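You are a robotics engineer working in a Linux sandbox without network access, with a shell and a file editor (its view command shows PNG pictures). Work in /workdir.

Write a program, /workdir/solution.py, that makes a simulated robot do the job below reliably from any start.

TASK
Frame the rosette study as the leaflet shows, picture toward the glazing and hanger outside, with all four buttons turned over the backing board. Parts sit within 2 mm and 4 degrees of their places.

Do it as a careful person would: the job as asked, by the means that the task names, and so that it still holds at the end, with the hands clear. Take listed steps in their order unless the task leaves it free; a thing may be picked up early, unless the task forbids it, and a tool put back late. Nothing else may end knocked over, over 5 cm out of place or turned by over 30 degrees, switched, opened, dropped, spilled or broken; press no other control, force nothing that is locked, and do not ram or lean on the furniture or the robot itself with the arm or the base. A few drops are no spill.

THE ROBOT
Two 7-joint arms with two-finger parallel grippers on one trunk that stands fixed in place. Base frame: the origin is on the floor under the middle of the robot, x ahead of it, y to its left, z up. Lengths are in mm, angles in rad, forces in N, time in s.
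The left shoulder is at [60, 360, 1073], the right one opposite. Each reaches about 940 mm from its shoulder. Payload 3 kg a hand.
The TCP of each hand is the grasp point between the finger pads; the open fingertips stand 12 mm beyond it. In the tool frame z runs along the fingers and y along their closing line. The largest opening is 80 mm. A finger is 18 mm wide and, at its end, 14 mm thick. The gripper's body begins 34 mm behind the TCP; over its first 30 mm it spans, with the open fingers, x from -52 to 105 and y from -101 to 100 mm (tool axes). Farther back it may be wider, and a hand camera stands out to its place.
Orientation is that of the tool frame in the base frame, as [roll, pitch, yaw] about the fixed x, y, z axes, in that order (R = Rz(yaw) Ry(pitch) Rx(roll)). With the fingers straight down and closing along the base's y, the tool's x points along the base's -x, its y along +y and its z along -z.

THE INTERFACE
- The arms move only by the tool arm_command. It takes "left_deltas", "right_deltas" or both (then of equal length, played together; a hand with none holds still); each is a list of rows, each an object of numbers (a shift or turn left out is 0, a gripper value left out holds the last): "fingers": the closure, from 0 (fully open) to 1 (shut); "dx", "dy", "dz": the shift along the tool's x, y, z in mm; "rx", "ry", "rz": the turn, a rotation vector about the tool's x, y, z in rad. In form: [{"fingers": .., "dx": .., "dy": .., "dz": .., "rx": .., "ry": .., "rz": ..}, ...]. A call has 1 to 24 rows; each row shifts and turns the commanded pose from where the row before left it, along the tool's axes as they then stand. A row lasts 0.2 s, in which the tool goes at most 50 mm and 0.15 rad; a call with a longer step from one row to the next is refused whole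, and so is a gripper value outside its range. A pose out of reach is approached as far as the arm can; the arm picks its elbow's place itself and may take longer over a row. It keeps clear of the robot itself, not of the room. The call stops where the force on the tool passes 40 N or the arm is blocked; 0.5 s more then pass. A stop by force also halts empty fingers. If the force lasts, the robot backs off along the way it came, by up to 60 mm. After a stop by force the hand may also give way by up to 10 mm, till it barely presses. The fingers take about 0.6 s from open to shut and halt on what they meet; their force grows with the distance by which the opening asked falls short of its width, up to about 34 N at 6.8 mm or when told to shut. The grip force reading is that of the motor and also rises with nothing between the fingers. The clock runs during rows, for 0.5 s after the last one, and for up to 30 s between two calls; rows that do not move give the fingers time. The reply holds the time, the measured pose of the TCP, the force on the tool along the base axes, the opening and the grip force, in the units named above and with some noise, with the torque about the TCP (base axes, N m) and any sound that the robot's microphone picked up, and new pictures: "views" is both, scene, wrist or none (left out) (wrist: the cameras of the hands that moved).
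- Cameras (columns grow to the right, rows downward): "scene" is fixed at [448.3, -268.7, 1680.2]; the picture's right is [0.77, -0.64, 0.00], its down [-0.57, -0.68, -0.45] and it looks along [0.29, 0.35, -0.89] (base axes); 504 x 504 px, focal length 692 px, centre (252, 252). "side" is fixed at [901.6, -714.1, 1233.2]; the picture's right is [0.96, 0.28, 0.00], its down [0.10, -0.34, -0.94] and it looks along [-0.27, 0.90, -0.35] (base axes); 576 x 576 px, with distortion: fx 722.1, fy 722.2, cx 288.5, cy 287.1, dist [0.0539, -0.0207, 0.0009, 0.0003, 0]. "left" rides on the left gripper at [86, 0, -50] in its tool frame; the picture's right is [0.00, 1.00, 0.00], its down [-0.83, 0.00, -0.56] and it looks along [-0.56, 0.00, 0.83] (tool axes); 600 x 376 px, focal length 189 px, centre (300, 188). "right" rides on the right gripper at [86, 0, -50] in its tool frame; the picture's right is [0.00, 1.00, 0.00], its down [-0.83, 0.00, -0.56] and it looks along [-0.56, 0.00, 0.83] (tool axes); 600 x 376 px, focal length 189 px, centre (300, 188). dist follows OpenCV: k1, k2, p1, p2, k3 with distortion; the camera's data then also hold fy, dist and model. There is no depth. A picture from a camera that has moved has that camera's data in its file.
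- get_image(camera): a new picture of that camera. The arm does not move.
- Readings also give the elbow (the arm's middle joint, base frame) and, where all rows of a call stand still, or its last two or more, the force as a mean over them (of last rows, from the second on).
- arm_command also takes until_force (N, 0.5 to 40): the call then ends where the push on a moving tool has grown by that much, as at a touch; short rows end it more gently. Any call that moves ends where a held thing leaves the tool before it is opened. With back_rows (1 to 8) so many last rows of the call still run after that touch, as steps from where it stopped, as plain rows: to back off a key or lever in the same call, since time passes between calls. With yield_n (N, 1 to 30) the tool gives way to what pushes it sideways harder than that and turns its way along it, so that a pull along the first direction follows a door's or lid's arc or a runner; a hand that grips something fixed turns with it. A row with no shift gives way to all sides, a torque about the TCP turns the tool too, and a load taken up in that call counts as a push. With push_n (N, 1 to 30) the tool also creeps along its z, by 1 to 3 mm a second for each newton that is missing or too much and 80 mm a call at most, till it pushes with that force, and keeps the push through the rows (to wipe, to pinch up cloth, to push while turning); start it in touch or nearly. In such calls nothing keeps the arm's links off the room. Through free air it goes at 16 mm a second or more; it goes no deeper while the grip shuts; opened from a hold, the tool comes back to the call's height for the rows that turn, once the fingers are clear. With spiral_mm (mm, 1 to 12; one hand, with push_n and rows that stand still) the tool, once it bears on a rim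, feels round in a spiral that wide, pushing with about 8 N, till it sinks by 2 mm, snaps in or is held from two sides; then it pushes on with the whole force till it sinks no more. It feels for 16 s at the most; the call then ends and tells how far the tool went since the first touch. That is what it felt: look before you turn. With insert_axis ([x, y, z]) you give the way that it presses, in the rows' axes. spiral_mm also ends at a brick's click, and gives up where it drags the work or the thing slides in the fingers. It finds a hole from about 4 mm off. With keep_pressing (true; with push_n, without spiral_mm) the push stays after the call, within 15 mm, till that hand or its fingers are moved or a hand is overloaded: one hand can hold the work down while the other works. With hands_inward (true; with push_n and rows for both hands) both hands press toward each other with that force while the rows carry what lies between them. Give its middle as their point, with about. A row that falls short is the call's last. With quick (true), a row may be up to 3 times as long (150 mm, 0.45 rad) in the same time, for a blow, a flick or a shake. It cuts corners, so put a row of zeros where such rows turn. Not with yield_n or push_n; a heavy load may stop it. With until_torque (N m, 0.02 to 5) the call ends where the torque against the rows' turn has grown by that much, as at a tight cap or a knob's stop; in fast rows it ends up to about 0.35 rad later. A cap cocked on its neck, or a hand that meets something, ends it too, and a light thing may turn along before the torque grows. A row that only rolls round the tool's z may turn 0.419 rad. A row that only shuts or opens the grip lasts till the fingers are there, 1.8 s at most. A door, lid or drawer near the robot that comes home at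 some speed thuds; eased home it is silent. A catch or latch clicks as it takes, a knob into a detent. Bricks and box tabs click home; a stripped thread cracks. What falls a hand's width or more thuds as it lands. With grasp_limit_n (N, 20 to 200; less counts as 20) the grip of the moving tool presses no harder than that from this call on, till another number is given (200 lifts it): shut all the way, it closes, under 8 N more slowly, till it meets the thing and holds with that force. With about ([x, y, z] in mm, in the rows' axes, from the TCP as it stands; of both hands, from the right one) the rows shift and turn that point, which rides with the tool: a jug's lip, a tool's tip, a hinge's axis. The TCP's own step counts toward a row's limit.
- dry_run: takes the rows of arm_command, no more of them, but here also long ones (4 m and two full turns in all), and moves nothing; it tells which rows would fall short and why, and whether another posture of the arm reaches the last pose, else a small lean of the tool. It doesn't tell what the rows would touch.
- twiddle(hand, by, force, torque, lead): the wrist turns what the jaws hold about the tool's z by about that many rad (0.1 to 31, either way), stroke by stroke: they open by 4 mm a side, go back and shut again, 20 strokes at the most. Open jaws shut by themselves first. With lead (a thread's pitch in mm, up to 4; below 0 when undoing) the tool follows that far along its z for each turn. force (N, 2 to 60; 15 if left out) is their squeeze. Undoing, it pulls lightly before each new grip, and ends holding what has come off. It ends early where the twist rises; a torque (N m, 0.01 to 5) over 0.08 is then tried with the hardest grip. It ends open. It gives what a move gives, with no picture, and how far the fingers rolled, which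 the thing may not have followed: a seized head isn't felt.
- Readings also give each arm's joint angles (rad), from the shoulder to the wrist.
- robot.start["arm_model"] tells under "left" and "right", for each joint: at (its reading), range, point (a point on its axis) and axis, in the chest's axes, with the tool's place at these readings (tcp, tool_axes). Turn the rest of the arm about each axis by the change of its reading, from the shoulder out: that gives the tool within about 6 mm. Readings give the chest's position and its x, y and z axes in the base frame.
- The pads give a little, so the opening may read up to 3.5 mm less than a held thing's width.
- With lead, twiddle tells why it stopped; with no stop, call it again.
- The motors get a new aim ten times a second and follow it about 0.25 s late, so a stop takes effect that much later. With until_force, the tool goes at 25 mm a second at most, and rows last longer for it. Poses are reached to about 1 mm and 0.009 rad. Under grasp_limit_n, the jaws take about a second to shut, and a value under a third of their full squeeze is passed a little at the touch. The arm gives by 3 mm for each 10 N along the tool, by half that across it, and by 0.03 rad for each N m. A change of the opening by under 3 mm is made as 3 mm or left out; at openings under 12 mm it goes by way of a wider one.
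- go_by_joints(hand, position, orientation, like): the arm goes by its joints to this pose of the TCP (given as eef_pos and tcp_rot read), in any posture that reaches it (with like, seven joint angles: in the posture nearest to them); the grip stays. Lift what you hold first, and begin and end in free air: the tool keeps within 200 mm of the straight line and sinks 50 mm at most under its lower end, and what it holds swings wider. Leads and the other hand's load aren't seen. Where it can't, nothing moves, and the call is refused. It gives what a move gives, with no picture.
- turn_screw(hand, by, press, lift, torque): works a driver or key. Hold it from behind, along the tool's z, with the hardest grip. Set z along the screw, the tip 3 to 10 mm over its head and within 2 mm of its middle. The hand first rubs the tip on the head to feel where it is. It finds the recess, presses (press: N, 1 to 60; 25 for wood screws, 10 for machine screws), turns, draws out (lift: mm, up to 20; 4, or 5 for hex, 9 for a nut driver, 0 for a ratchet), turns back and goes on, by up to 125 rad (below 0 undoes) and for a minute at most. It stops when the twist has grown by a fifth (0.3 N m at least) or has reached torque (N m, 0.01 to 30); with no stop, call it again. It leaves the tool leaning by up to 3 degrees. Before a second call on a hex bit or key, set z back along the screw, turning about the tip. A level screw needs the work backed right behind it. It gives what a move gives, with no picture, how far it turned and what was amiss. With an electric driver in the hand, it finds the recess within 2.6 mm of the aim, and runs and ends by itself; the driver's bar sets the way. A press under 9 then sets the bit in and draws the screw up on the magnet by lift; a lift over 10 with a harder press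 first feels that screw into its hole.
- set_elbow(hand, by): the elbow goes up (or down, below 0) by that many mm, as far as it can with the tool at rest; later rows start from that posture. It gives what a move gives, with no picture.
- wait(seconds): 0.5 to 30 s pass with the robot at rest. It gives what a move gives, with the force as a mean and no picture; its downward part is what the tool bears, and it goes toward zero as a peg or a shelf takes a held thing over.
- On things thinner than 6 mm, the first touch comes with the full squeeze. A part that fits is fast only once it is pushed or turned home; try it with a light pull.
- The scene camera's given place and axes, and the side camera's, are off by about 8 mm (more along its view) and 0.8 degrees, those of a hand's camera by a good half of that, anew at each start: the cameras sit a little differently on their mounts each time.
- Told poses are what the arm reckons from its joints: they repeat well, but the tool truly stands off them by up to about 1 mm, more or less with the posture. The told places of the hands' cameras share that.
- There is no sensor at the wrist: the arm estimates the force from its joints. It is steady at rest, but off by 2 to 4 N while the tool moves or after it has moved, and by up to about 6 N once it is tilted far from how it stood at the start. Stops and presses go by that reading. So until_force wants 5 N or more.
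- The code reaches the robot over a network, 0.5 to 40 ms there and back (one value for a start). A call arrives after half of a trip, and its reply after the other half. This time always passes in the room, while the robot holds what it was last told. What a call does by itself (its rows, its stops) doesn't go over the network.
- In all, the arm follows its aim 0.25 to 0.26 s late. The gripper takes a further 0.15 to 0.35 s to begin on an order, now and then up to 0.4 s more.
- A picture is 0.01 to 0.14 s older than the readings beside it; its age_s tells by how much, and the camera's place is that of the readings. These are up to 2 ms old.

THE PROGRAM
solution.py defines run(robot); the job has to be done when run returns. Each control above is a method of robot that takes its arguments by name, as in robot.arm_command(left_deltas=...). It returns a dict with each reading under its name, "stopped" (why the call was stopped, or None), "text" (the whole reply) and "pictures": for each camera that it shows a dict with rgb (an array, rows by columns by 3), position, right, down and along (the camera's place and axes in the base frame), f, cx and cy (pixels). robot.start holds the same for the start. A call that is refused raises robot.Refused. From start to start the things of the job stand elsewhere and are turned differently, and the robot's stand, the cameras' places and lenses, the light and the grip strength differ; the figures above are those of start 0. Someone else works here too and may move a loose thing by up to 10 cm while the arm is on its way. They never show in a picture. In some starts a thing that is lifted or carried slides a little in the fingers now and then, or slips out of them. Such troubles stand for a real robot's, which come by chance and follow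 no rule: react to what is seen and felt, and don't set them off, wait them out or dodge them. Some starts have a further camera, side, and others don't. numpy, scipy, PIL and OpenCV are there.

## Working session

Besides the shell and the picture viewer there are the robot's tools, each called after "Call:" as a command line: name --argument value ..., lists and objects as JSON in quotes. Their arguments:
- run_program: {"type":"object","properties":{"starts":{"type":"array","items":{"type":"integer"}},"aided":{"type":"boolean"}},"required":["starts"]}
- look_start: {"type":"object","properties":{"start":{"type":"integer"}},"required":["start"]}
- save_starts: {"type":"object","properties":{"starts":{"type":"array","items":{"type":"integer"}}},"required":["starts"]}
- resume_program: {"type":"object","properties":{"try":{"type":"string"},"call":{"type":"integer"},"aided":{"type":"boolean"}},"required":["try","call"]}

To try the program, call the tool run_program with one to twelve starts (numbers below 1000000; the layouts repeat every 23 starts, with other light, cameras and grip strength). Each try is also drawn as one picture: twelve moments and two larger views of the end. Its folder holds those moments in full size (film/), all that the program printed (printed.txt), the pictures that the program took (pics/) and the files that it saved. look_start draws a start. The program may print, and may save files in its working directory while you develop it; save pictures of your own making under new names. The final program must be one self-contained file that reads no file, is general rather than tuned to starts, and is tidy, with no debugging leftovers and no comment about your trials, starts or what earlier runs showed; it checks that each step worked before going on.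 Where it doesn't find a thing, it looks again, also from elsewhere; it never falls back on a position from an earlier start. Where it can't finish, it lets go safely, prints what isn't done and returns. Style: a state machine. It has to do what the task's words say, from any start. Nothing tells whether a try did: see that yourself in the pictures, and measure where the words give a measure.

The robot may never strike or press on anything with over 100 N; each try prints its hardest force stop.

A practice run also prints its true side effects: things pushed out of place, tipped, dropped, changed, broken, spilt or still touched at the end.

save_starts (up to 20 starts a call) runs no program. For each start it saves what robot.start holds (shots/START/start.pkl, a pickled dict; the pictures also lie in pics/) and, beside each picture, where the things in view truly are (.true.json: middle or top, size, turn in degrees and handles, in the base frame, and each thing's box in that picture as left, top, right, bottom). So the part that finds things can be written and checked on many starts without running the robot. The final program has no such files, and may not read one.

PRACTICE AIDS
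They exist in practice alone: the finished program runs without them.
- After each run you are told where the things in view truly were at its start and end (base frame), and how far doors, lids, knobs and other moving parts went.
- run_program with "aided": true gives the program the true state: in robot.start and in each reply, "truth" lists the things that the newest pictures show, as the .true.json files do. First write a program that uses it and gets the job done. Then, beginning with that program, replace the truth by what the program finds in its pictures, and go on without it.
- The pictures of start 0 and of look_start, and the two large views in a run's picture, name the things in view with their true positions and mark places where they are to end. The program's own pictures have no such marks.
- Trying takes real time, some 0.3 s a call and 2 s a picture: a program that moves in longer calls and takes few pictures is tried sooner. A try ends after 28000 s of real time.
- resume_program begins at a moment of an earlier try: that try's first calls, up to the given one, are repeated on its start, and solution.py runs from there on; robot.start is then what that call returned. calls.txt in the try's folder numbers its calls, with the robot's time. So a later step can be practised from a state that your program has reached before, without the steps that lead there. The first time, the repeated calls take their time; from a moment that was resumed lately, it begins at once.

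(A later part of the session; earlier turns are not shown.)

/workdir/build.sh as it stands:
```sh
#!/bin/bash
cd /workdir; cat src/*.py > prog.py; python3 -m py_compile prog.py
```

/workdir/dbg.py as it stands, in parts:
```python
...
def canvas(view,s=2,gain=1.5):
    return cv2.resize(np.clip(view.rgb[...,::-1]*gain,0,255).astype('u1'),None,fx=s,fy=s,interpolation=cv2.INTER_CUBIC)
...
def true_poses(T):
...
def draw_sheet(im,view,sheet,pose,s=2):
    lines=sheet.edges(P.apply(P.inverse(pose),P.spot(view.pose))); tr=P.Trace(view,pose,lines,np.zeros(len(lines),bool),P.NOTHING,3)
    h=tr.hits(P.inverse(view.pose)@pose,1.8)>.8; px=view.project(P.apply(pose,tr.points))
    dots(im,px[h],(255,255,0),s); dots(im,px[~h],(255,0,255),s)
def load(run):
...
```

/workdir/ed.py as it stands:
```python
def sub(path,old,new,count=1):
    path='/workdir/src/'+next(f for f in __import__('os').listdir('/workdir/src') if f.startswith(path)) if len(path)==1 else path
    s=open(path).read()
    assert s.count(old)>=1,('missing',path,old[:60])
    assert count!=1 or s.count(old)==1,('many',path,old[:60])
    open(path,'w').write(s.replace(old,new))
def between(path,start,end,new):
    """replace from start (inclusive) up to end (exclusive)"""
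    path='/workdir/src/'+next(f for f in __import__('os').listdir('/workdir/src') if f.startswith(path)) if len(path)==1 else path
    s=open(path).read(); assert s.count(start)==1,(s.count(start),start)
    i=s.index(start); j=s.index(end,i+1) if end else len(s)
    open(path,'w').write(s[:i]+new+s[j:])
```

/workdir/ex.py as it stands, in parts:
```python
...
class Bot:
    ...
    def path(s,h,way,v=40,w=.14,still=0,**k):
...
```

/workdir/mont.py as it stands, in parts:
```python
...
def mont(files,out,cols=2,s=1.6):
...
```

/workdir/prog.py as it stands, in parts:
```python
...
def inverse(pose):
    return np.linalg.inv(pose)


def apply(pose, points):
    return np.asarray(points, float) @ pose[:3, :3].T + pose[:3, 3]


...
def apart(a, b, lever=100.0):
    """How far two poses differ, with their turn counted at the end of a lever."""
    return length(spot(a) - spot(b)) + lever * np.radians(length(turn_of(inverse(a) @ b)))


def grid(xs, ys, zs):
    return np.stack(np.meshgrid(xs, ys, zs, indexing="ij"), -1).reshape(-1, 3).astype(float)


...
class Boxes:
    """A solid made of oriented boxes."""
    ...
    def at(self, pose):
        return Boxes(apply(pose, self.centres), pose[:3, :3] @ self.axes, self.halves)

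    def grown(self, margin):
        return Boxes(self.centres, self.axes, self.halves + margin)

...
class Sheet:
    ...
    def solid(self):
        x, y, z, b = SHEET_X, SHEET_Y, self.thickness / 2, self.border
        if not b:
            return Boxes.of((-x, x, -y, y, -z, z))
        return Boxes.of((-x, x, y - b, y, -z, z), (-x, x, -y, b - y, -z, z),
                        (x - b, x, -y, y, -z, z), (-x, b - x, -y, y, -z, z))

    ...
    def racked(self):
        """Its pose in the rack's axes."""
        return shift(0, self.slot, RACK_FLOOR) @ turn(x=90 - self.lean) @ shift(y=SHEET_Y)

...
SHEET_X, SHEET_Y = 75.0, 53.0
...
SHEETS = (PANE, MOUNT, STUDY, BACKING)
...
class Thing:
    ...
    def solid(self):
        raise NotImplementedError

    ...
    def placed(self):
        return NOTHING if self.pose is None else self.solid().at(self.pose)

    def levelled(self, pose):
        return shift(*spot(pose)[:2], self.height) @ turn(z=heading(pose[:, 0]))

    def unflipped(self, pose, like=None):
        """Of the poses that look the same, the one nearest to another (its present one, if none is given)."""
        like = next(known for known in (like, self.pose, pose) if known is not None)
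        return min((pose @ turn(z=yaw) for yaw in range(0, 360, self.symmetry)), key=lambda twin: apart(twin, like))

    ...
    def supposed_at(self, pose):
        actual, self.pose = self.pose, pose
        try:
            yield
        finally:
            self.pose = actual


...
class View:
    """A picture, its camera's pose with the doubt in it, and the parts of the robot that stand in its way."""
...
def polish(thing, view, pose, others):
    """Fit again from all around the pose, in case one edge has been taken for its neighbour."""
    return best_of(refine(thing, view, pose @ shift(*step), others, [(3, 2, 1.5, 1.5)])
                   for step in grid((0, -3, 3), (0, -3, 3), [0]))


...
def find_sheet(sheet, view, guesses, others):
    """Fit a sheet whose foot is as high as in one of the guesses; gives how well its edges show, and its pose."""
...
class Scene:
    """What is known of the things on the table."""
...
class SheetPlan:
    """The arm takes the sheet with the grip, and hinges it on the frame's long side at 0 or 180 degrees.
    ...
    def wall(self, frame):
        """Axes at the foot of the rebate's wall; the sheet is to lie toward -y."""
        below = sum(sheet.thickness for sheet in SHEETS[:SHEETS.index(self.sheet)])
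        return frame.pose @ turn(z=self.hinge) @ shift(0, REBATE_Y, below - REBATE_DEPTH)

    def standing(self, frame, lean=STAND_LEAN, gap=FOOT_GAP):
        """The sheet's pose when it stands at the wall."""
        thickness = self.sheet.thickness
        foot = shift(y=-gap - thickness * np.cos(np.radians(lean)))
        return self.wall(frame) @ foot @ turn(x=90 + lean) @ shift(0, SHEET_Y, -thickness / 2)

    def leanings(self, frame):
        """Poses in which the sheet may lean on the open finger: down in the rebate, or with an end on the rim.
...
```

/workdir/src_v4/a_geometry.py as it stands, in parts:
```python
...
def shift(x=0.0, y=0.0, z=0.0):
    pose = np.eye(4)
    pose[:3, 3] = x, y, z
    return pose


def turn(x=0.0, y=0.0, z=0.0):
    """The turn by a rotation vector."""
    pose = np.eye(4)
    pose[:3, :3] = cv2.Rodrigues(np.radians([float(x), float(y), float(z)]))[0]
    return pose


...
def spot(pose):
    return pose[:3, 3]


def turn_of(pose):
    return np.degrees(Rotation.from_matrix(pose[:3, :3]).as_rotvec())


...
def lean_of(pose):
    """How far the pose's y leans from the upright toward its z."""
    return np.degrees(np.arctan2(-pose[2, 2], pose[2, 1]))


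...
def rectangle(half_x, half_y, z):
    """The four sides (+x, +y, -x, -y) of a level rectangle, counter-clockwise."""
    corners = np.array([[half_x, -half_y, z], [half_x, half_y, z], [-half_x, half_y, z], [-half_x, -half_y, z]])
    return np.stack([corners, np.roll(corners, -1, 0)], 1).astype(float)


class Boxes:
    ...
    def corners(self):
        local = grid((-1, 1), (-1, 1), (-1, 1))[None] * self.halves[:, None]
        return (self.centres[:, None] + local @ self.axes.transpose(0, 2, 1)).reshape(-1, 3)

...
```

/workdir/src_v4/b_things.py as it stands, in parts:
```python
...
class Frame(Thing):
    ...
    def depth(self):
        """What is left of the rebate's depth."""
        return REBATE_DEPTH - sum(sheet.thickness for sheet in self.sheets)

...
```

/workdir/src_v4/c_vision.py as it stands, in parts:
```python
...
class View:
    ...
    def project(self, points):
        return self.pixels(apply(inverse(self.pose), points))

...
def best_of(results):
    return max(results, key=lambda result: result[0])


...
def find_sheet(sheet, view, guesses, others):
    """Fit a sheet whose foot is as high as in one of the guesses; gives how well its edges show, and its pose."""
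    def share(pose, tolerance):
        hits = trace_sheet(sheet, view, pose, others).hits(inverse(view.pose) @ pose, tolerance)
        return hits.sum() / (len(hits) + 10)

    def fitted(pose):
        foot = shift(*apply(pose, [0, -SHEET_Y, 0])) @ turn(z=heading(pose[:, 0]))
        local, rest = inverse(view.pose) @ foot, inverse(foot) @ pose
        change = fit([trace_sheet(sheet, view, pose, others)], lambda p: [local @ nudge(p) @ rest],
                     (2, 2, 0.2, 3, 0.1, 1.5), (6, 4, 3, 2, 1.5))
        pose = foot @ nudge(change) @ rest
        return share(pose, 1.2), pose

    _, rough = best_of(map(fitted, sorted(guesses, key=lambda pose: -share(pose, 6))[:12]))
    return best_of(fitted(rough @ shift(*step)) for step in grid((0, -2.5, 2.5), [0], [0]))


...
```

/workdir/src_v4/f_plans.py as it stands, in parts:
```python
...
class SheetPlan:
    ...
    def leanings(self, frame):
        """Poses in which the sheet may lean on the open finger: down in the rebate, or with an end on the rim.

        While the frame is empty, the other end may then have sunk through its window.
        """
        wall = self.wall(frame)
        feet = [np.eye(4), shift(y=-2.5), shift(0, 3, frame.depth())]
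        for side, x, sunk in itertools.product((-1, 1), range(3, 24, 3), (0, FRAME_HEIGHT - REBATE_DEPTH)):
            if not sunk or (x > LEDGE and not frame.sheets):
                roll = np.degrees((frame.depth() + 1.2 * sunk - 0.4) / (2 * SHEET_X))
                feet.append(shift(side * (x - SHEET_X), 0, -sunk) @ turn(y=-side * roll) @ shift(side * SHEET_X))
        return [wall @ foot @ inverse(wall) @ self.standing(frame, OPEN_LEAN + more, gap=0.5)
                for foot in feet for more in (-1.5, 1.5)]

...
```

```bash
cd /workdir && python3 - <<'E'
import cv2,pickle,numpy as np
L=[pickle.loads(x) for x in pickle.load(open('runs/034_start1002/log.pkl','rb'))]
d=[x for x in L if x['no']==169][0]
a=cv2.resize(np.clip(d['rgb'][...,::-1]*1.4,0,255).astype('u1'),None,fx=2,fy=2,interpolation=cv2.INTER_CUBIC)
b=cv2.imread('runs/034_start1002/d169.jpg')
cv2.imwrite('v/a.jpg',np.hstack([a[:,200:1000],b[:,200:1000]]))
E
cat dbg.py
```

```text
import numpy as np, cv2
import prog as P
def canvas(view,s=2,gain=1.5):
    return cv2.resize(np.clip(view.rgb[...,::-1]*gain,0,255).astype('u1'),None,fx=s,fy=s,interpolation=cv2.INTER_CUBIC)
def dots(im,px,col,s,r=1):
    for u in (px+.5)*s-.5:
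        if abs(u).max()<1e4: cv2.circle(im,tuple(np.round(u*16).astype(int)),int(r*16),col,-1,cv2.LINE_AA,4)
def draw_thing(im,view,thing,pose,s=2,others=P.NOTHING):
    tr=P.trace_thing(thing,view,pose,others); h=tr.hits(P.inverse(view.pose)@pose,1.8)>.7; px=view.project(P.apply(pose,tr.points))
    dots(im,px[h],(0,255,0),s); dots(im,px[~h],(0,0,255),s)
def true_poses(T):
    o={}
    t=T.get('picture frame')
    if t: o['picture frame']=P.shift(*t['centre'][:2],778)@P.turn(z=t['yaw'])
    t=T.get('framing rack')
    if t: o['framing rack']=P.shift(*t['centre'][:2],760)@P.turn(z=t['yaw'])
    else:
        t=T.get('backing board')
        if t: o['framing rack']=P.shift(*t['centre'][:2],760)@P.turn(z=t['yaw'])@P.shift(y=-49.4)
    t=T.get('framing leaflet')
    if t: o['leaflet']=P.shift(*t['centre'][:2],760)@P.turn(z=t['yaw'])@P.shift(y=-96.5)
    return o
def err(pose,true,sym=360):
    d=P.inverse(true)@pose; return np.r_[P.spot(d),(P.heading(d[:,0])+sym/2)%sym-sym/2]
def draw_sheet(im,view,sheet,pose,s=2):
    lines=sheet.edges(P.apply(P.inverse(pose),P.spot(view.pose))); tr=P.Trace(view,pose,lines,np.zeros(len(lines),bool),P.NOTHING,3)
    h=tr.hits(P.inverse(view.pose)@pose,1.8)>.8; px=view.project(P.apply(pose,tr.points))
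    dots(im,px[h],(255,255,0),s); dots(im,px[~h],(255,0,255),s)
def load(run):
    import pickle,glob
    o={}
    for b in pickle.load(open(glob.glob(f'/workdir/runs/{run}*/log.pkl')[0],'rb')):
        d=pickle.loads(b); t=d['told']
        v=P.View(d['cam'],dict(rgb=d['rgb'],position=t[:3,3],right=t[:3,0],down=t[:3,1],along=t[:3,2],f=d['focal'],cx=d['centre'][0]+.5,cy=d['centre'][1]+.5),None if np.allclose(t,d['pose']) else P.inverse(t)@d['pose'],P.Boxes(**d['blockers']))
        v.d=d; v.no=d['no']; sc=v.scene=P.Scene()
        for th,p in zip(sc.things,d['things']): th.pose=p
        sc.frame.sheets=list(P.SHEETS[:d['framed']]); sc.rack.sheets={q:q.racked() for q in P.SHEETS[4-d['racked']:]}; sc.frame.turned=d['turned']
        o[d['no']]=v
    return o
```

View /workdir/v/a.jpg

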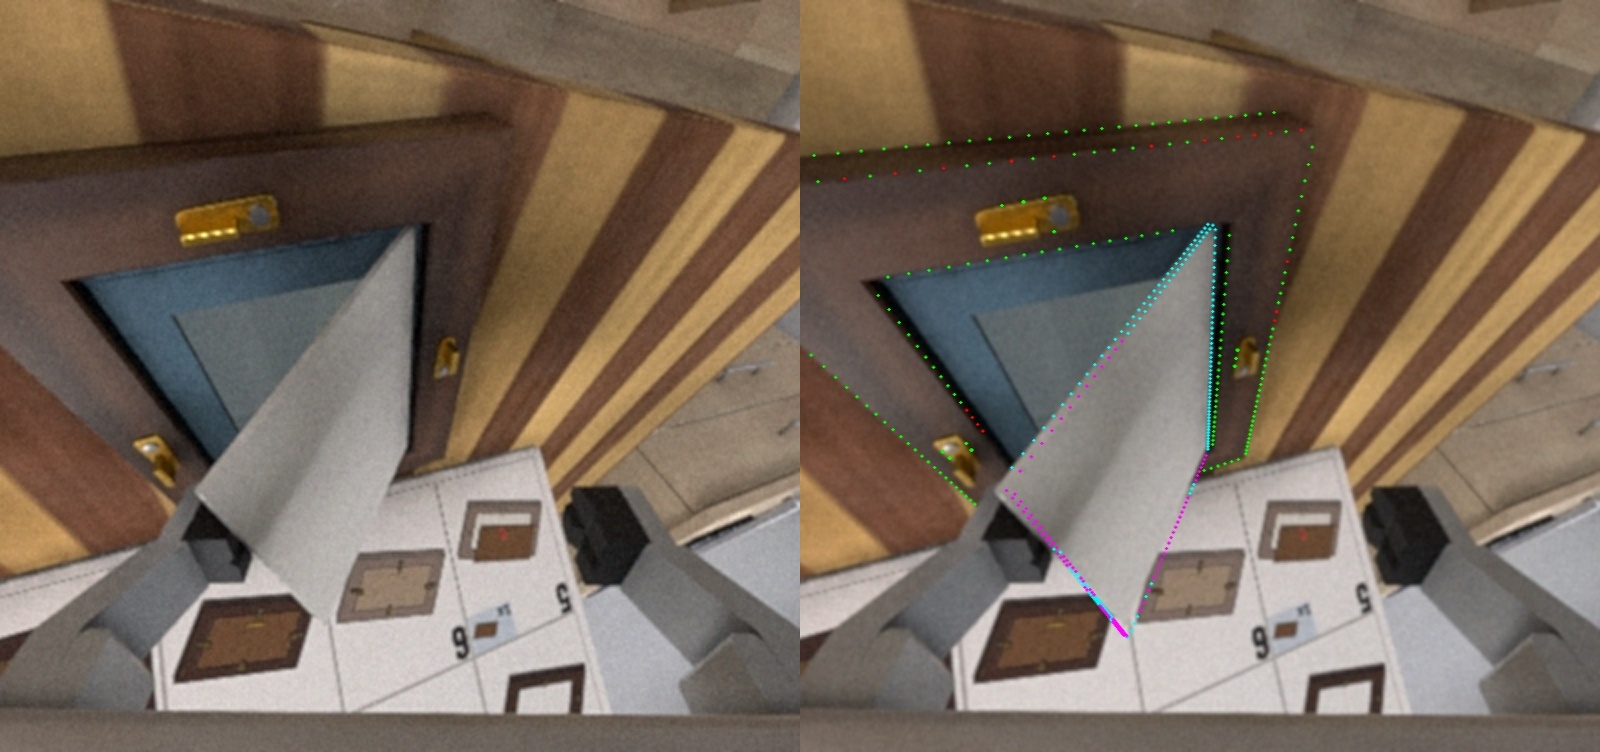

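```bash
cd /workdir && cat > l1.py <<'E'
"""collects all leaning views with truth"""
import glob,re,pickle,sys,os,numpy as np
import prog as P, dbg
S=pickle.load(open('lean.pkl','rb')) if os.path.exists('lean.pkl') else []
have={s[0] for s in S}
for r in sorted(glob.glob('runs/0*')):
    n=r.split('/')[-1]
    if n in have or n[:3] not in sys.argv[1:] or not os.path.exists(r+'/log.pkl'): continue
    nos=[int(l[1:4]) for l in open(r+'/out.txt') if '  leaning' in l]
    for b in pickle.load(open(r+'/log.pkl','rb')):
        d=pickle.loads(b)
        if d['no'] in nos: S.append((n,d))
pickle.dump(S,open('lean.pkl','wb')); print(len(S))
E
python3 l1.py 012 015 023 033 034 025 026 029
cat > l2.py <<'E'
import pickle,sys,time,numpy as np, prog as P, dbg
from multiprocessing import Pool
np.set_printoptions(precision=1,suppress=True,linewidth=170)
S=pickle.load(open('lean.pkl','rb'))
def prep(i):
    n,d=S[i]; t=d['told']
    v=P.View(d['cam'],dict(rgb=d['rgb'],position=t[:3,3],right=t[:3,0],down=t[:3,1],along=t[:3,2],f=d['focal'],cx=d['centre'][0]+.5,cy=d['centre'][1]+.5),P.inverse(t)@d['pose'],P.Boxes(**d['blockers']))
    sc=P.Scene()
    for th,p in zip(sc.things,d['things']): th.pose=p
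    f=sc.frame; f.sheets=list(P.SHEETS[:d['framed']]); sc.rack.sheets={q:q.racked() for q in P.SHEETS[4-d['racked']:]}
    sh=P.SHEETS[d['framed']]; T=d['truth'].get(sh.name); F=dbg.true_poses(d['truth']).get(f.name)
    if not T or F is None: return None
    plan=P.SheetPlan(None,sh,np.eye(4),0 if P.apply(P.inverse(f.pose),T['centre'])[1]>0 else 180)
    F=f.unflipped(F); plan.hinge=0 if P.apply(P.inverse(F),T['centre'])[1]>0 else 180
    f.pose=f.levelled(P.polish(f,v,f.pose,sc.solid(f)+sh.solid().grown(3).at(plan.standing(f,P.OPEN_LEAN)))[1]) if P.apart(F,f.pose)<4 else f.levelled(P.polish(f,v,F,sc.solid(f)+sh.solid().grown(3).at(plan.standing(f,P.OPEN_LEAN)))[1])
    with f.supposed_at(F): W=plan.wall(f)
    c=P.apply(P.inverse(W),T['centre']); a=np.radians(T['tilt'])
    return v,sc,plan,np.array([c[0],c[2]-53*np.sin(a)-sh.thickness/2*abs(np.cos(a)),T['foot_top_z'][1]-T['foot_top_z'][0]-106*np.sin(a)-sh.thickness*abs(np.cos(a))])
def one(i):
    r=prep(i)
    if not r: return None
    v,sc,plan,tr=r; f=sc.frame; t0=time.process_time()
    share,pose=P.find_sheet(plan.sheet,v,plan.leanings(f),f.placed().grown(-1))
    c=P.apply(P.inverse(plan.wall(f))@pose,P.grid((-75,75),[-53],[plan.sheet.thickness/2]))
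    return i,plan.sheet.name[-5:],share,c.mean(0),c[1,2]-c[0,2],tr,time.process_time()-t0
if __name__=='__main__':
    R=[r for r in Pool(2).map(one,range(len(S))) if r]; fp=fn=0; E=[]
    for i,nm,share,m,roll,tr,dt in R:
        ok=abs(m[0])<2.2 and m[2]<1.2; tok=tr[2]<2.5 and tr[1]<2.2; E.append(m[0]-tr[0]-roll/150*39)
        if ok!=tok or abs(E[-1])>2.6: print(i,S[i][0],S[i][1]['no'],nm,f'{share:.2f}',m,f'roll {roll:.0f} true',tr,'MISSED' if ok and not tok else 'FALSE' if tok and not ok else '')
        fp+=tok and not ok; fn+=ok and not tok
    print(len(R),'false alarms',fp,'missed',fn,'along rms %.2f'%np.std(E),'t %.2f'%np.mean([r[-1] for r in R]),'min share %.2f'%min(r[2] for r in R))
E
export OMP_NUM_THREADS=1 OPENBLAS_NUM_THREADS=1; time python3 l2.py
```

```text
209
13 012_start2 164 board 0.70 [ 2.5 -2.5  2. ] roll 4 true [0.3 1.  1.2] FALSE
25 015_start12 119 study 0.60 [-3.9 -2.5  6.1] roll -0 true [0.7 0.2 0. ] FALSE
26 015_start12 130 study 0.57 [ 2.8 -2.8  0.1] roll 0 true [1.4 0.2 0. ] FALSE
27 015_start12 141 study 0.58 [ 2.9 -2.7  0.2] roll 0 true [1.8 0.2 0. ] FALSE
40 015_start4 84 mount 0.68 [ 2.6 -1.8  0.2] roll -0 true [-0.2  0.5  0.6] FALSE
41 015_start4 95 mount 0.67 [ 1.7 -2.2  0.1] roll -0 true [-1.6  0.5  0.6] 
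42 015_start4 127 study 0.54 [ 2.9 -1.8  0.1] roll 0 true [ 0.7 -0.4 -0.2] FALSE
50 015_start6 75 mount 0.79 [ 6.2 -4.   4.3] roll 8 true [0.2 4.5 9.6] 
57 015_start8 116 study 0.70 [ 1.6 -1.5  2.8] roll 6 true [-0.2 -0.4 -0.2] FALSE
58 015_start8 127 study 0.74 [ 2.  -1.7  3. ] roll 6 true [0.6 0.2 0. ] FALSE
66 023_start11 72 mount 0.78 [-2.9 -3.3  0.1] roll 0 true [-0.4 -0.1  0.4] FALSE
67 023_start11 83 mount 0.80 [-2.  -2.8  0.1] roll 0 true [1.3 0.1 0.8] 
76 023_start18 77 mount 0.49 [-6.2 -2.3  4. ] roll -8 true [-2.1 -0.1  0.4] FALSE
83 023_start20 155 board 0.56 [-3.4 -3.1  2.2] roll -4 true [-1.9  1.   0.2] FALSE
112 026_start13 42  pane 0.55 [-12.2   0.2   4.9] roll -10 true [-2.3 -0.1  0.4] FALSE
129 033_start1003 131 study 0.71 [ 0.5 -1.4  3. ] roll 6 true [-0.9  0.8  0.2] FALSE
132 033_start1004 38  pane 0.58 [-11.   -0.2   5.1] roll -10 true [-1.9 -0.1  0.4] FALSE
137 033_start1004 172 board 0.86 [-4.7 -2.2  2.1] roll -4 true [-6.3  3.9  5.9] 
144 033_start1006 71 mount 0.66 [ 8.6 -6.3  4.6] roll 8 true [1.9 4.5 8.6] 
149 033_start1007 76 mount 0.59 [-5.4 -4.8  4.2] roll -8 true [-1.2 -0.1  0.4] FALSE
150 033_start1007 87 mount 0.63 [-6.9 -3.9  4.4] roll -8 true [0.6 0.5 0.6] FALSE
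172 034_start1002 158 study 0.54 [-3.9 -2.6  3. ] roll -6 true [-0.4  0.2  0. ] FALSE
173 034_start1002 169 study 0.53 [ 0.4 -5.   3. ] roll 6 true [0.2 0.2 0. ] FALSE
174 034_start1002 180 study 0.54 [-3.4 -3.1  3.1] roll -6 true [0.2 0.4 0.5] FALSE
175 034_start1002 191 study 0.55 [ 0.7 -2.   2.9] roll 6 true [ 1.1  0.1 -0.2] FALSE
176 034_start1002 202 study 0.55 [ 0.9 -3.1  3. ] roll 6 true [0.5 0.8 0.2] FALSE
177 034_start1002 213 study 0.54 [-0.8 -3.5  2.9] roll 6 true [-0.2 -0.2  0.2] FALSE
178 034_start1002 231 study 0.56 [14.5 -2.5  3.3] roll 6 true [8.4 2.8 7.2] 
179 034_start1002 242 study 0.56 [-2.4 -5.5  3. ] roll -6 true [-1.1 -0.4 -0.2] FALSE
180 034_start1002 253 study 0.53 [-0.1 -2.6  2.9] roll 6 true [-0.1  0.8  0.2] FALSE
181 034_start1002 264 study 0.54 [ 2.5 -1.1  0.2] roll 0 true [ 0.5 -0.2  0.2] FALSE
184 034_start1002 320 board 0.71 [ 1.9 -4.9  0.4] roll 0 true [-0.8  1.6  1.4] 
209 false alarms 25 missed 0 along rms 1.44 t 0.31 min share 0.49
real	0m44.640s
user	1m26.169s
sys	0m0.143s
```

```bash
cd /workdir && export OMP_NUM_THREADS=1 OPENBLAS_NUM_THREADS=1; python3 - <<'E'
from ed import *
sub('c','best_of(map(fitted, sorted(guesses, key=lambda pose: -share(pose, 6))[:12]))','best_of(map(fitted, guesses))')
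E
./build.sh; python3 l2.py | tail -1
python3 - <<'E'
from ed import *
sub('f','feet = [np.eye(4), shift(y=-2.5), shift(0, 3, frame.depth())]','feet = [np.eye(4), shift(y=-6), shift(0, 3, frame.depth())] + [shift(y=-3) @ turn(z=yaw) for yaw in (-2, 0, 2)]')
sub('f','for more in (-1.5, 1.5)]','for more in (-3, 0, 3)]')
E
./build.sh; python3 l2.py
```

```text
209 false alarms 23 missed 0 along rms 1.44 t 0.50 min share 0.49
13 012_start2 164 board 0.70 [ 2.4 -2.4  2.1] roll 4 true [0.3 1.  1.2] FALSE
16 012_start7 68 mount 0.67 [ 3.2 -2.4  0.2] roll -0 true [0.5 0.5 0.6] FALSE
17 012_start7 98 study 0.48 [-3.3 -2.1  6.1] roll 0 true [ 1.3  0.6 -0.2] FALSE
25 015_start12 119 study 0.55 [ 2.8 -1.3  0.2] roll 0 true [0.7 0.2 0. ] FALSE
27 015_start12 141 study 0.58 [ 3.3 -2.7  0.2] roll 0 true [1.8 0.2 0. ] FALSE
28 015_start12 152 study 0.62 [-4.6 -2.5  6.1] roll 0 true [-0.4  0.2  0. ] FALSE
40 015_start4 84 mount 0.68 [ 2.6 -1.8  0.1] roll -0 true [-0.2  0.5  0.6] FALSE
41 015_start4 95 mount 0.67 [ 1.7 -2.2  0.1] roll -0 true [-1.6  0.5  0.6] 
42 015_start4 127 study 0.54 [ 2.6 -1.9  0.2] roll 0 true [ 0.7 -0.4 -0.2] FALSE
43 015_start4 138 study 0.54 [-4.7 -2.8  6.1] roll 0 true [0.4 0.2 0. ] FALSE
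50 015_start6 75 mount 0.79 [ 6.2 -4.1  4.3] roll 8 true [0.2 4.5 9.6] 
58 015_start8 127 study 0.74 [ 2.1 -1.7  2.9] roll 6 true [0.6 0.2 0. ] FALSE
66 023_start11 72 mount 0.78 [-2.9 -3.3  0.1] roll 0 true [-0.4 -0.1  0.4] FALSE
67 023_start11 83 mount 0.80 [-2.1 -2.8  0.1] roll 0 true [1.3 0.1 0.8] 
83 023_start20 155 board 0.56 [-3.  -3.1  2.1] roll -4 true [-1.9  1.   0.2] FALSE
132 033_start1004 38  pane 0.53 [  1.9 -10.3   0.1] roll -0 true [-1.9 -0.1  0.4] 
137 033_start1004 172 board 0.86 [-4.7 -2.3  2.1] roll -4 true [-6.3  3.9  5.9] 
173 034_start1002 169 study 0.53 [ 0.3 -5.   3. ] roll 6 true [0.2 0.2 0. ] FALSE
174 034_start1002 180 study 0.54 [-3.4 -3.2  3.2] roll -6 true [0.2 0.4 0.5] FALSE
175 034_start1002 191 study 0.55 [ 0.7 -2.   2.9] roll 6 true [ 1.1  0.1 -0.2] FALSE
176 034_start1002 202 study 0.55 [ 0.7 -3.1  2.9] roll 6 true [0.5 0.8 0.2] FALSE
177 034_start1002 213 study 0.54 [-0.8 -3.5  2.9] roll 6 true [-0.2 -0.2  0.2] FALSE
178 034_start1002 231 study 0.56 [14.5 -2.5  3.3] roll 6 true [8.4 2.8 7.2] 
179 034_start1002 242 study 0.56 [-2.4 -5.5  3. ] roll -6 true [-1.1 -0.4 -0.2] FALSE
180 034_start1002 253 study 0.52 [ 3.7 -1.4  0.2] roll 0 true [-0.1  0.8  0.2] FALSE
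184 034_start1002 320 board 0.72 [ 1.9 -4.9  0.5] roll 0 true [-0.8  1.6  1.4] 
209 false alarms 19 missed 0 along rms 1.27 t 0.85 min share 0.48
```

```bash
cd /workdir && cat > l3.py <<'E'
from l2 import *
import cv2,mont
ims=[]
for i in map(int,sys.argv[1:]):
    v,sc,plan,tr=prep(i); f=sc.frame; W=P.inverse(plan.wall(f))
    G=[g for g in plan.leanings(f) if P.apply(W@g,[0,-53,plan.sheet.thickness/2])[2]<1]
    share,pose=P.find_sheet(plan.sheet,v,G,f.placed().grown(-1))
    T=S[i][1]['truth']; F=dbg.true_poses(T)['picture frame']
    print(i,share,P.apply(W@pose,[0,-53,0]),P.lean_of(pose),90-T[plan.sheet.name]['tilt'],'frame err',dbg.err(f.pose,F,180),'mount',P.spot(P.inverse(v.told)@v.pose),P.turn_of(P.inverse(v.told)@v.pose))
    im=dbg.canvas(v,3,1.3); dbg.draw_sheet(im,v,plan.sheet,pose,3)
    px=v.project(plan.sheet.solid().at(pose).corners())*3; a=np.maximum(px.min(0)-40,0).astype(int); b=(px.max(0)+40).astype(int)
    ims.append(im[a[1]:b[1],a[0]:b[0]])
mont.mont(ims,'v/a.jpg',4,1)
E
python3 l3.py 173 28 40 66
```

```text
173 0.5261475095727681 [ 4.1 -3.2  0.9] 45.82522919243191 42 frame err [0.  1.3 0.  0.7] mount [-3.4  4.3  0.8] [-0.1 -0.1 -0.5]
28 0.6351367837817246 [ 0.4 -1.   1. ] 42.79159031321934 42 frame err [-0.2 -0.4  0.   0.5] mount [-1.9 -2.3  0.8] [ 0.2  0.4 -0.5]
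40 0.6816252706788847 [ 2.6 -0.9  1. ] 42.86331519623604 42 frame err [ 1.9 -0.4  0.  -0.3] mount [0.1 0.8 3.3] [-0.4  0.1 -0. ]
66 0.7795523535957883 [-2.9 -2.4  0.9] 41.65728322210697 41 frame err [-0.6 -0.1  0.  -0.4] mount [0.6 0.6 5.5] [ 0.3 -0.5  0.1]
```

View /workdir/v/a.jpg

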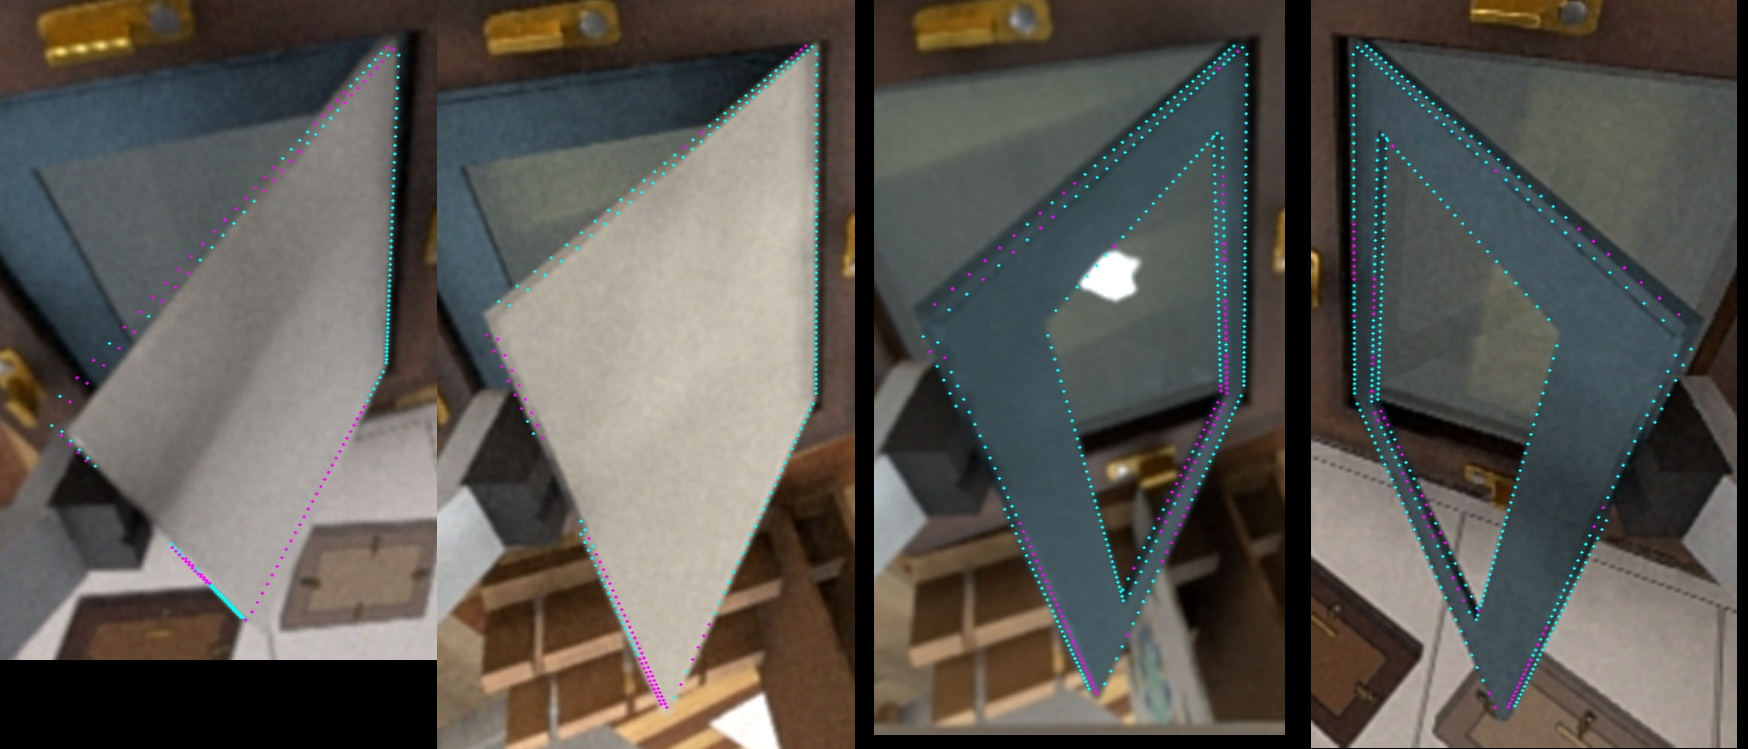

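```bash
cd /workdir && export OMP_NUM_THREADS=1 OPENBLAS_NUM_THREADS=1; python3 - <<'E'
from ed import *
between('b','''        """The edges of the face toward the eye, and''','''        return np.vstack(lines)''','''        """Its silhouette: on each side the edge of the far face where that shows, else of the near one."""
        outward = np.array([eye[0], eye[1], -eye[0], -eye[1]])
        lines = []
        for inset in {0, self.border}:
            sides = rectangle(SHEET_X - inset, SHEET_Y - inset, np.sign(eye[2]) * self.thickness / 2)
            sides[(outward + inset > [SHEET_X, SHEET_Y] * 2) != bool(inset), :, 2] *= -1
            lines.append(sides)
''')
E
./build.sh; python3 l2.py
```

```text
2 012_start0 122 study 0.62 [ 3.2 -2.6  0. ] roll -0 true [0.1 0.2 1. ] FALSE
5 012_start19 71 mount 0.84 [ 1.8 -3.   0.1] roll 0 true [-1.2  0.5  0.6] 
6 012_start19 101 study 0.84 [ 1.7 -3.4  0. ] roll -0 true [-1.1 -0.4 -0.2] 
9 012_start2 78 mount 0.78 [ 1.9 -2.8  0.3] roll 0 true [-1.1  0.5  0.6] 
11 012_start2 124 study 0.78 [ 3.1 -2.9  0.3] roll 0 true [-0.2  0.2  0. ] FALSE
16 012_start7 68 mount 0.81 [ 3.2 -2.5  0.4] roll 0 true [0.5 0.5 0.6] FALSE
17 012_start7 98 study 0.55 [-3.6 -1.9  6.1] roll 0 true [ 1.3  0.6 -0.2] FALSE
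21 015_start1 106 study 0.84 [ 4.5 -2.6  0.4] roll -0 true [1.  0.2 0. ] FALSE
24 015_start12 73 mount 0.73 [ 3.4 -2.4  0.3] roll 0 true [0.1 0.5 0.6] FALSE
25 015_start12 119 study 0.71 [ 3.5 -1.5  0.2] roll 0 true [0.7 0.2 0. ] FALSE
26 015_start12 130 study 0.75 [ 3.3 -3.   0.1] roll 0 true [1.4 0.2 0. ] FALSE
27 015_start12 141 study 0.72 [ 3.  -2.7  0.2] roll 0 true [1.8 0.2 0. ] FALSE
29 015_start12 186 board 0.84 [ 3.3 -2.5  0.2] roll 0 true [-1.   1.   1.2] FALSE
36 015_start3 72 mount 0.78 [ 2.8 -4.   0.3] roll 0 true [-0.7 -0.1  0.4] FALSE
37 015_start3 105 study 0.70 [ 3.7 -3.1  0.3] roll -0 true [0.1 0.2 0. ] FALSE
40 015_start4 84 mount 0.83 [ 2.9 -1.9  0.3] roll 0 true [-0.2  0.5  0.6] FALSE
41 015_start4 95 mount 0.81 [ 1.9 -2.3  0.2] roll 0 true [-1.6  0.5  0.6] 
46 015_start5 68 mount 0.78 [-2.6 -3.8  0.1] roll -0 true [1.  0.5 1.6] FALSE
47 015_start5 102 study 0.81 [-3.6 -2.9  0.2] roll -0 true [-0.8  0.6 -0.2] FALSE
50 015_start6 75 mount 0.85 [ 6.3 -4.   4.4] roll 8 true [0.2 4.5 9.6] 
56 015_start8 83 mount 0.65 [ 2.9 -2.2  0.3] roll 0 true [-0.2  0.5  0.6] FALSE
57 015_start8 116 study 0.81 [ 3.1 -2.   0.2] roll 0 true [-0.2 -0.4 -0.2] FALSE
58 015_start8 127 study 0.76 [ 3.3 -2.5  0.3] roll -0 true [0.6 0.2 0. ] FALSE
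60 015_start8 172 board 0.82 [ 5.2 -3.8  0.4] roll 0 true [0.1 1.  0.2] FALSE
63 015_start9 104 study 0.68 [ 2.2 -2.8  0. ] roll -0 true [-0.5  0.6 -0.2] FALSE
66 023_start11 72 mount 0.85 [-3.  -3.3  0.1] roll 0 true [-0.4 -0.1  0.4] FALSE
67 023_start11 83 mount 0.85 [-2.1 -2.7  0.1] roll 0 true [1.3 0.1 0.8] 
72 023_start17 106 study 0.73 [ 6.  -1.8  3.2] roll 6 true [1.2 2.2 7. ] 
73 023_start17 116 study 0.67 [-2.2 -3.2  3.1] roll -6 true [-0.7  0.2  1. ] FALSE
74 023_start17 150 board 0.84 [ 4.7 -4.9  0.4] roll 0 true [-0.9  1.   1.2] FALSE
76 023_start18 77 mount 0.82 [ 2.4 -8.3  0.1] roll 0 true [-2.1 -0.1  0.4] FALSE
77 023_start18 88 mount 0.82 [ 3.1 -2.5  0.1] roll 0 true [-0.9  0.7  1. ] FALSE
78 023_start18 122 study 0.82 [ 3.4 -3.6  0.1] roll -0 true [0.4 0.2 1. ] FALSE
86 023_start21 71 mount 0.69 [ 3.1 -3.2  0.1] roll -0 true [1.1 0.3 0.2] FALSE
91 023_start22 133 study 0.73 [-2.1 -2.1  0.3] roll -0 true [1.4 0.2 1. ] 
93 023_start22 177 board 0.82 [-5.6 -3.3  0.3] roll 0 true [-0.5  1.   1.2] FALSE
95 023_start33 75 mount 0.80 [ 3.4 -3.2  0.2] roll 0 true [0.5 0.5 0.6] FALSE
96 023_start33 110 study 0.83 [ 3.3 -2.4  0.2] roll 0 true [0.2 0.2 0. ] FALSE
100 023_start37 106 study 0.79 [ 3.4 -1.8  0.4] roll 0 true [1.5 0.2 0. ] FALSE
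111 025_start10 42 mount 0.85 [ 2.1 -6.5 -0.1] roll -0 true [-1.4  0.3  0.2] 
114 029_start16 57  pane 0.90 [-0.6 -6.6 -0. ] roll -0 true [ 2.5 -0.5  0.5] 
117 033_start1000 107 study 0.66 [-2.4 -3.7 -0. ] roll 0 true [-0.5 -0.4 -0.2] FALSE
118 033_start1000 141 board 0.86 [ 0.4 -1.6  1.9] roll 4 true [3.6 2.9 5.9] 
119 033_start1000 152 board 0.84 [-3.9 -4.2 -0.1] roll 0 true [-0.4  0.6  1.4] FALSE
121 033_start1001 73 mount 0.72 [ 2.7 -2.8  0.2] roll 0 true [-0.5  0.5  0.6] FALSE
122 033_start1001 119 study 0.88 [-1.8 -3.3  3.3] roll -6 true [-3.3  3.2  6. ] 
123 033_start1001 130 study 0.85 [ 3.2 -2.1  0.1] roll 0 true [0.1 0.8 0.2] FALSE
129 033_start1003 131 study 0.79 [ 1.9 -1.7  0.3] roll -0 true [-0.9  0.8  0.2] 
130 033_start1003 142 study 0.83 [ 2.  -1.8  0.4] roll 0 true [-1.2  0.2  0. ] 
131 033_start1003 176 board 0.87 [ 5.1 -4.7  0.3] roll 0 true [-0.1  0.4  1. ] FALSE
132 033_start1004 38  pane 0.52 [ 1.7 -9.9  0.1] roll -0 true [-1.9 -0.1  0.4] 
137 033_start1004 172 board 0.90 [-4.8 -2.3  2.2] roll -4 true [-6.3  3.9  5.9] 
140 033_start1005 76 mount 0.85 [-3.4 -2.4  0.3] roll -0 true [-0.1  0.5  0.6] FALSE
144 033_start1006 71 mount 0.71 [ 8.6 -6.2  4.5] roll 9 true [1.9 4.5 8.6] 
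146 033_start1006 115 study 0.72 [ 3.6 -4.9  0.3] roll 0 true [ 0.4  0.6 -0.2] FALSE
147 033_start1006 149 board 0.85 [ 3.1 -4.8  0.3] roll 0 true [-1.6  1.   1.2] FALSE
149 033_start1007 76 mount 0.84 [ 2.  -7.1  0.1] roll 0 true [-1.2 -0.1  0.4] 
150 033_start1007 87 mount 0.61 [ 2.4 -2.5  0.2] roll 0 true [0.6 0.5 0.6] FALSE
151 033_start1007 98 mount 0.84 [ 4.2 -1.7  0.1] roll -0 true [ 1.  -0.   0.6] FALSE
152 033_start1007 132 study 0.82 [ 2.8 -3.4  0. ] roll -0 true [0.5 0.2 0. ] FALSE
168 033_start1011 131 study 0.91 [-3.6 -2.   0.4] roll -0 true [-0.7  0.8  0.2] FALSE
178 034_start1002 231 study 0.71 [13.2 -2.4  3.1] roll 6 true [8.4 2.8 7.2] 
184 034_start1002 320 board 0.69 [ 1.8 -4.6  0.2] roll 0 true [-0.8  1.6  1.4] 
186 034_start1012 122 mount 0.76 [10.2 -3.2  4.6] roll 8 true [2.6 4.5 9.6] 
188 034_start1012 176 study 0.86 [ 3.6 -3.6  0.1] roll -0 true [0.6 0.2 0. ] FALSE
196 034_start1016 101 mount 0.82 [ 2.4 -6.7  0.1] roll 0 true [-1.6  0.3  0.2] FALSE
197 034_start1016 138 study 0.87 [ 3.6 -1.9  0.1] roll 0 true [1.5 0.2 0. ] FALSE
209 false alarms 46 missed 0 along rms 1.86 t 0.67 min share 0.52
```

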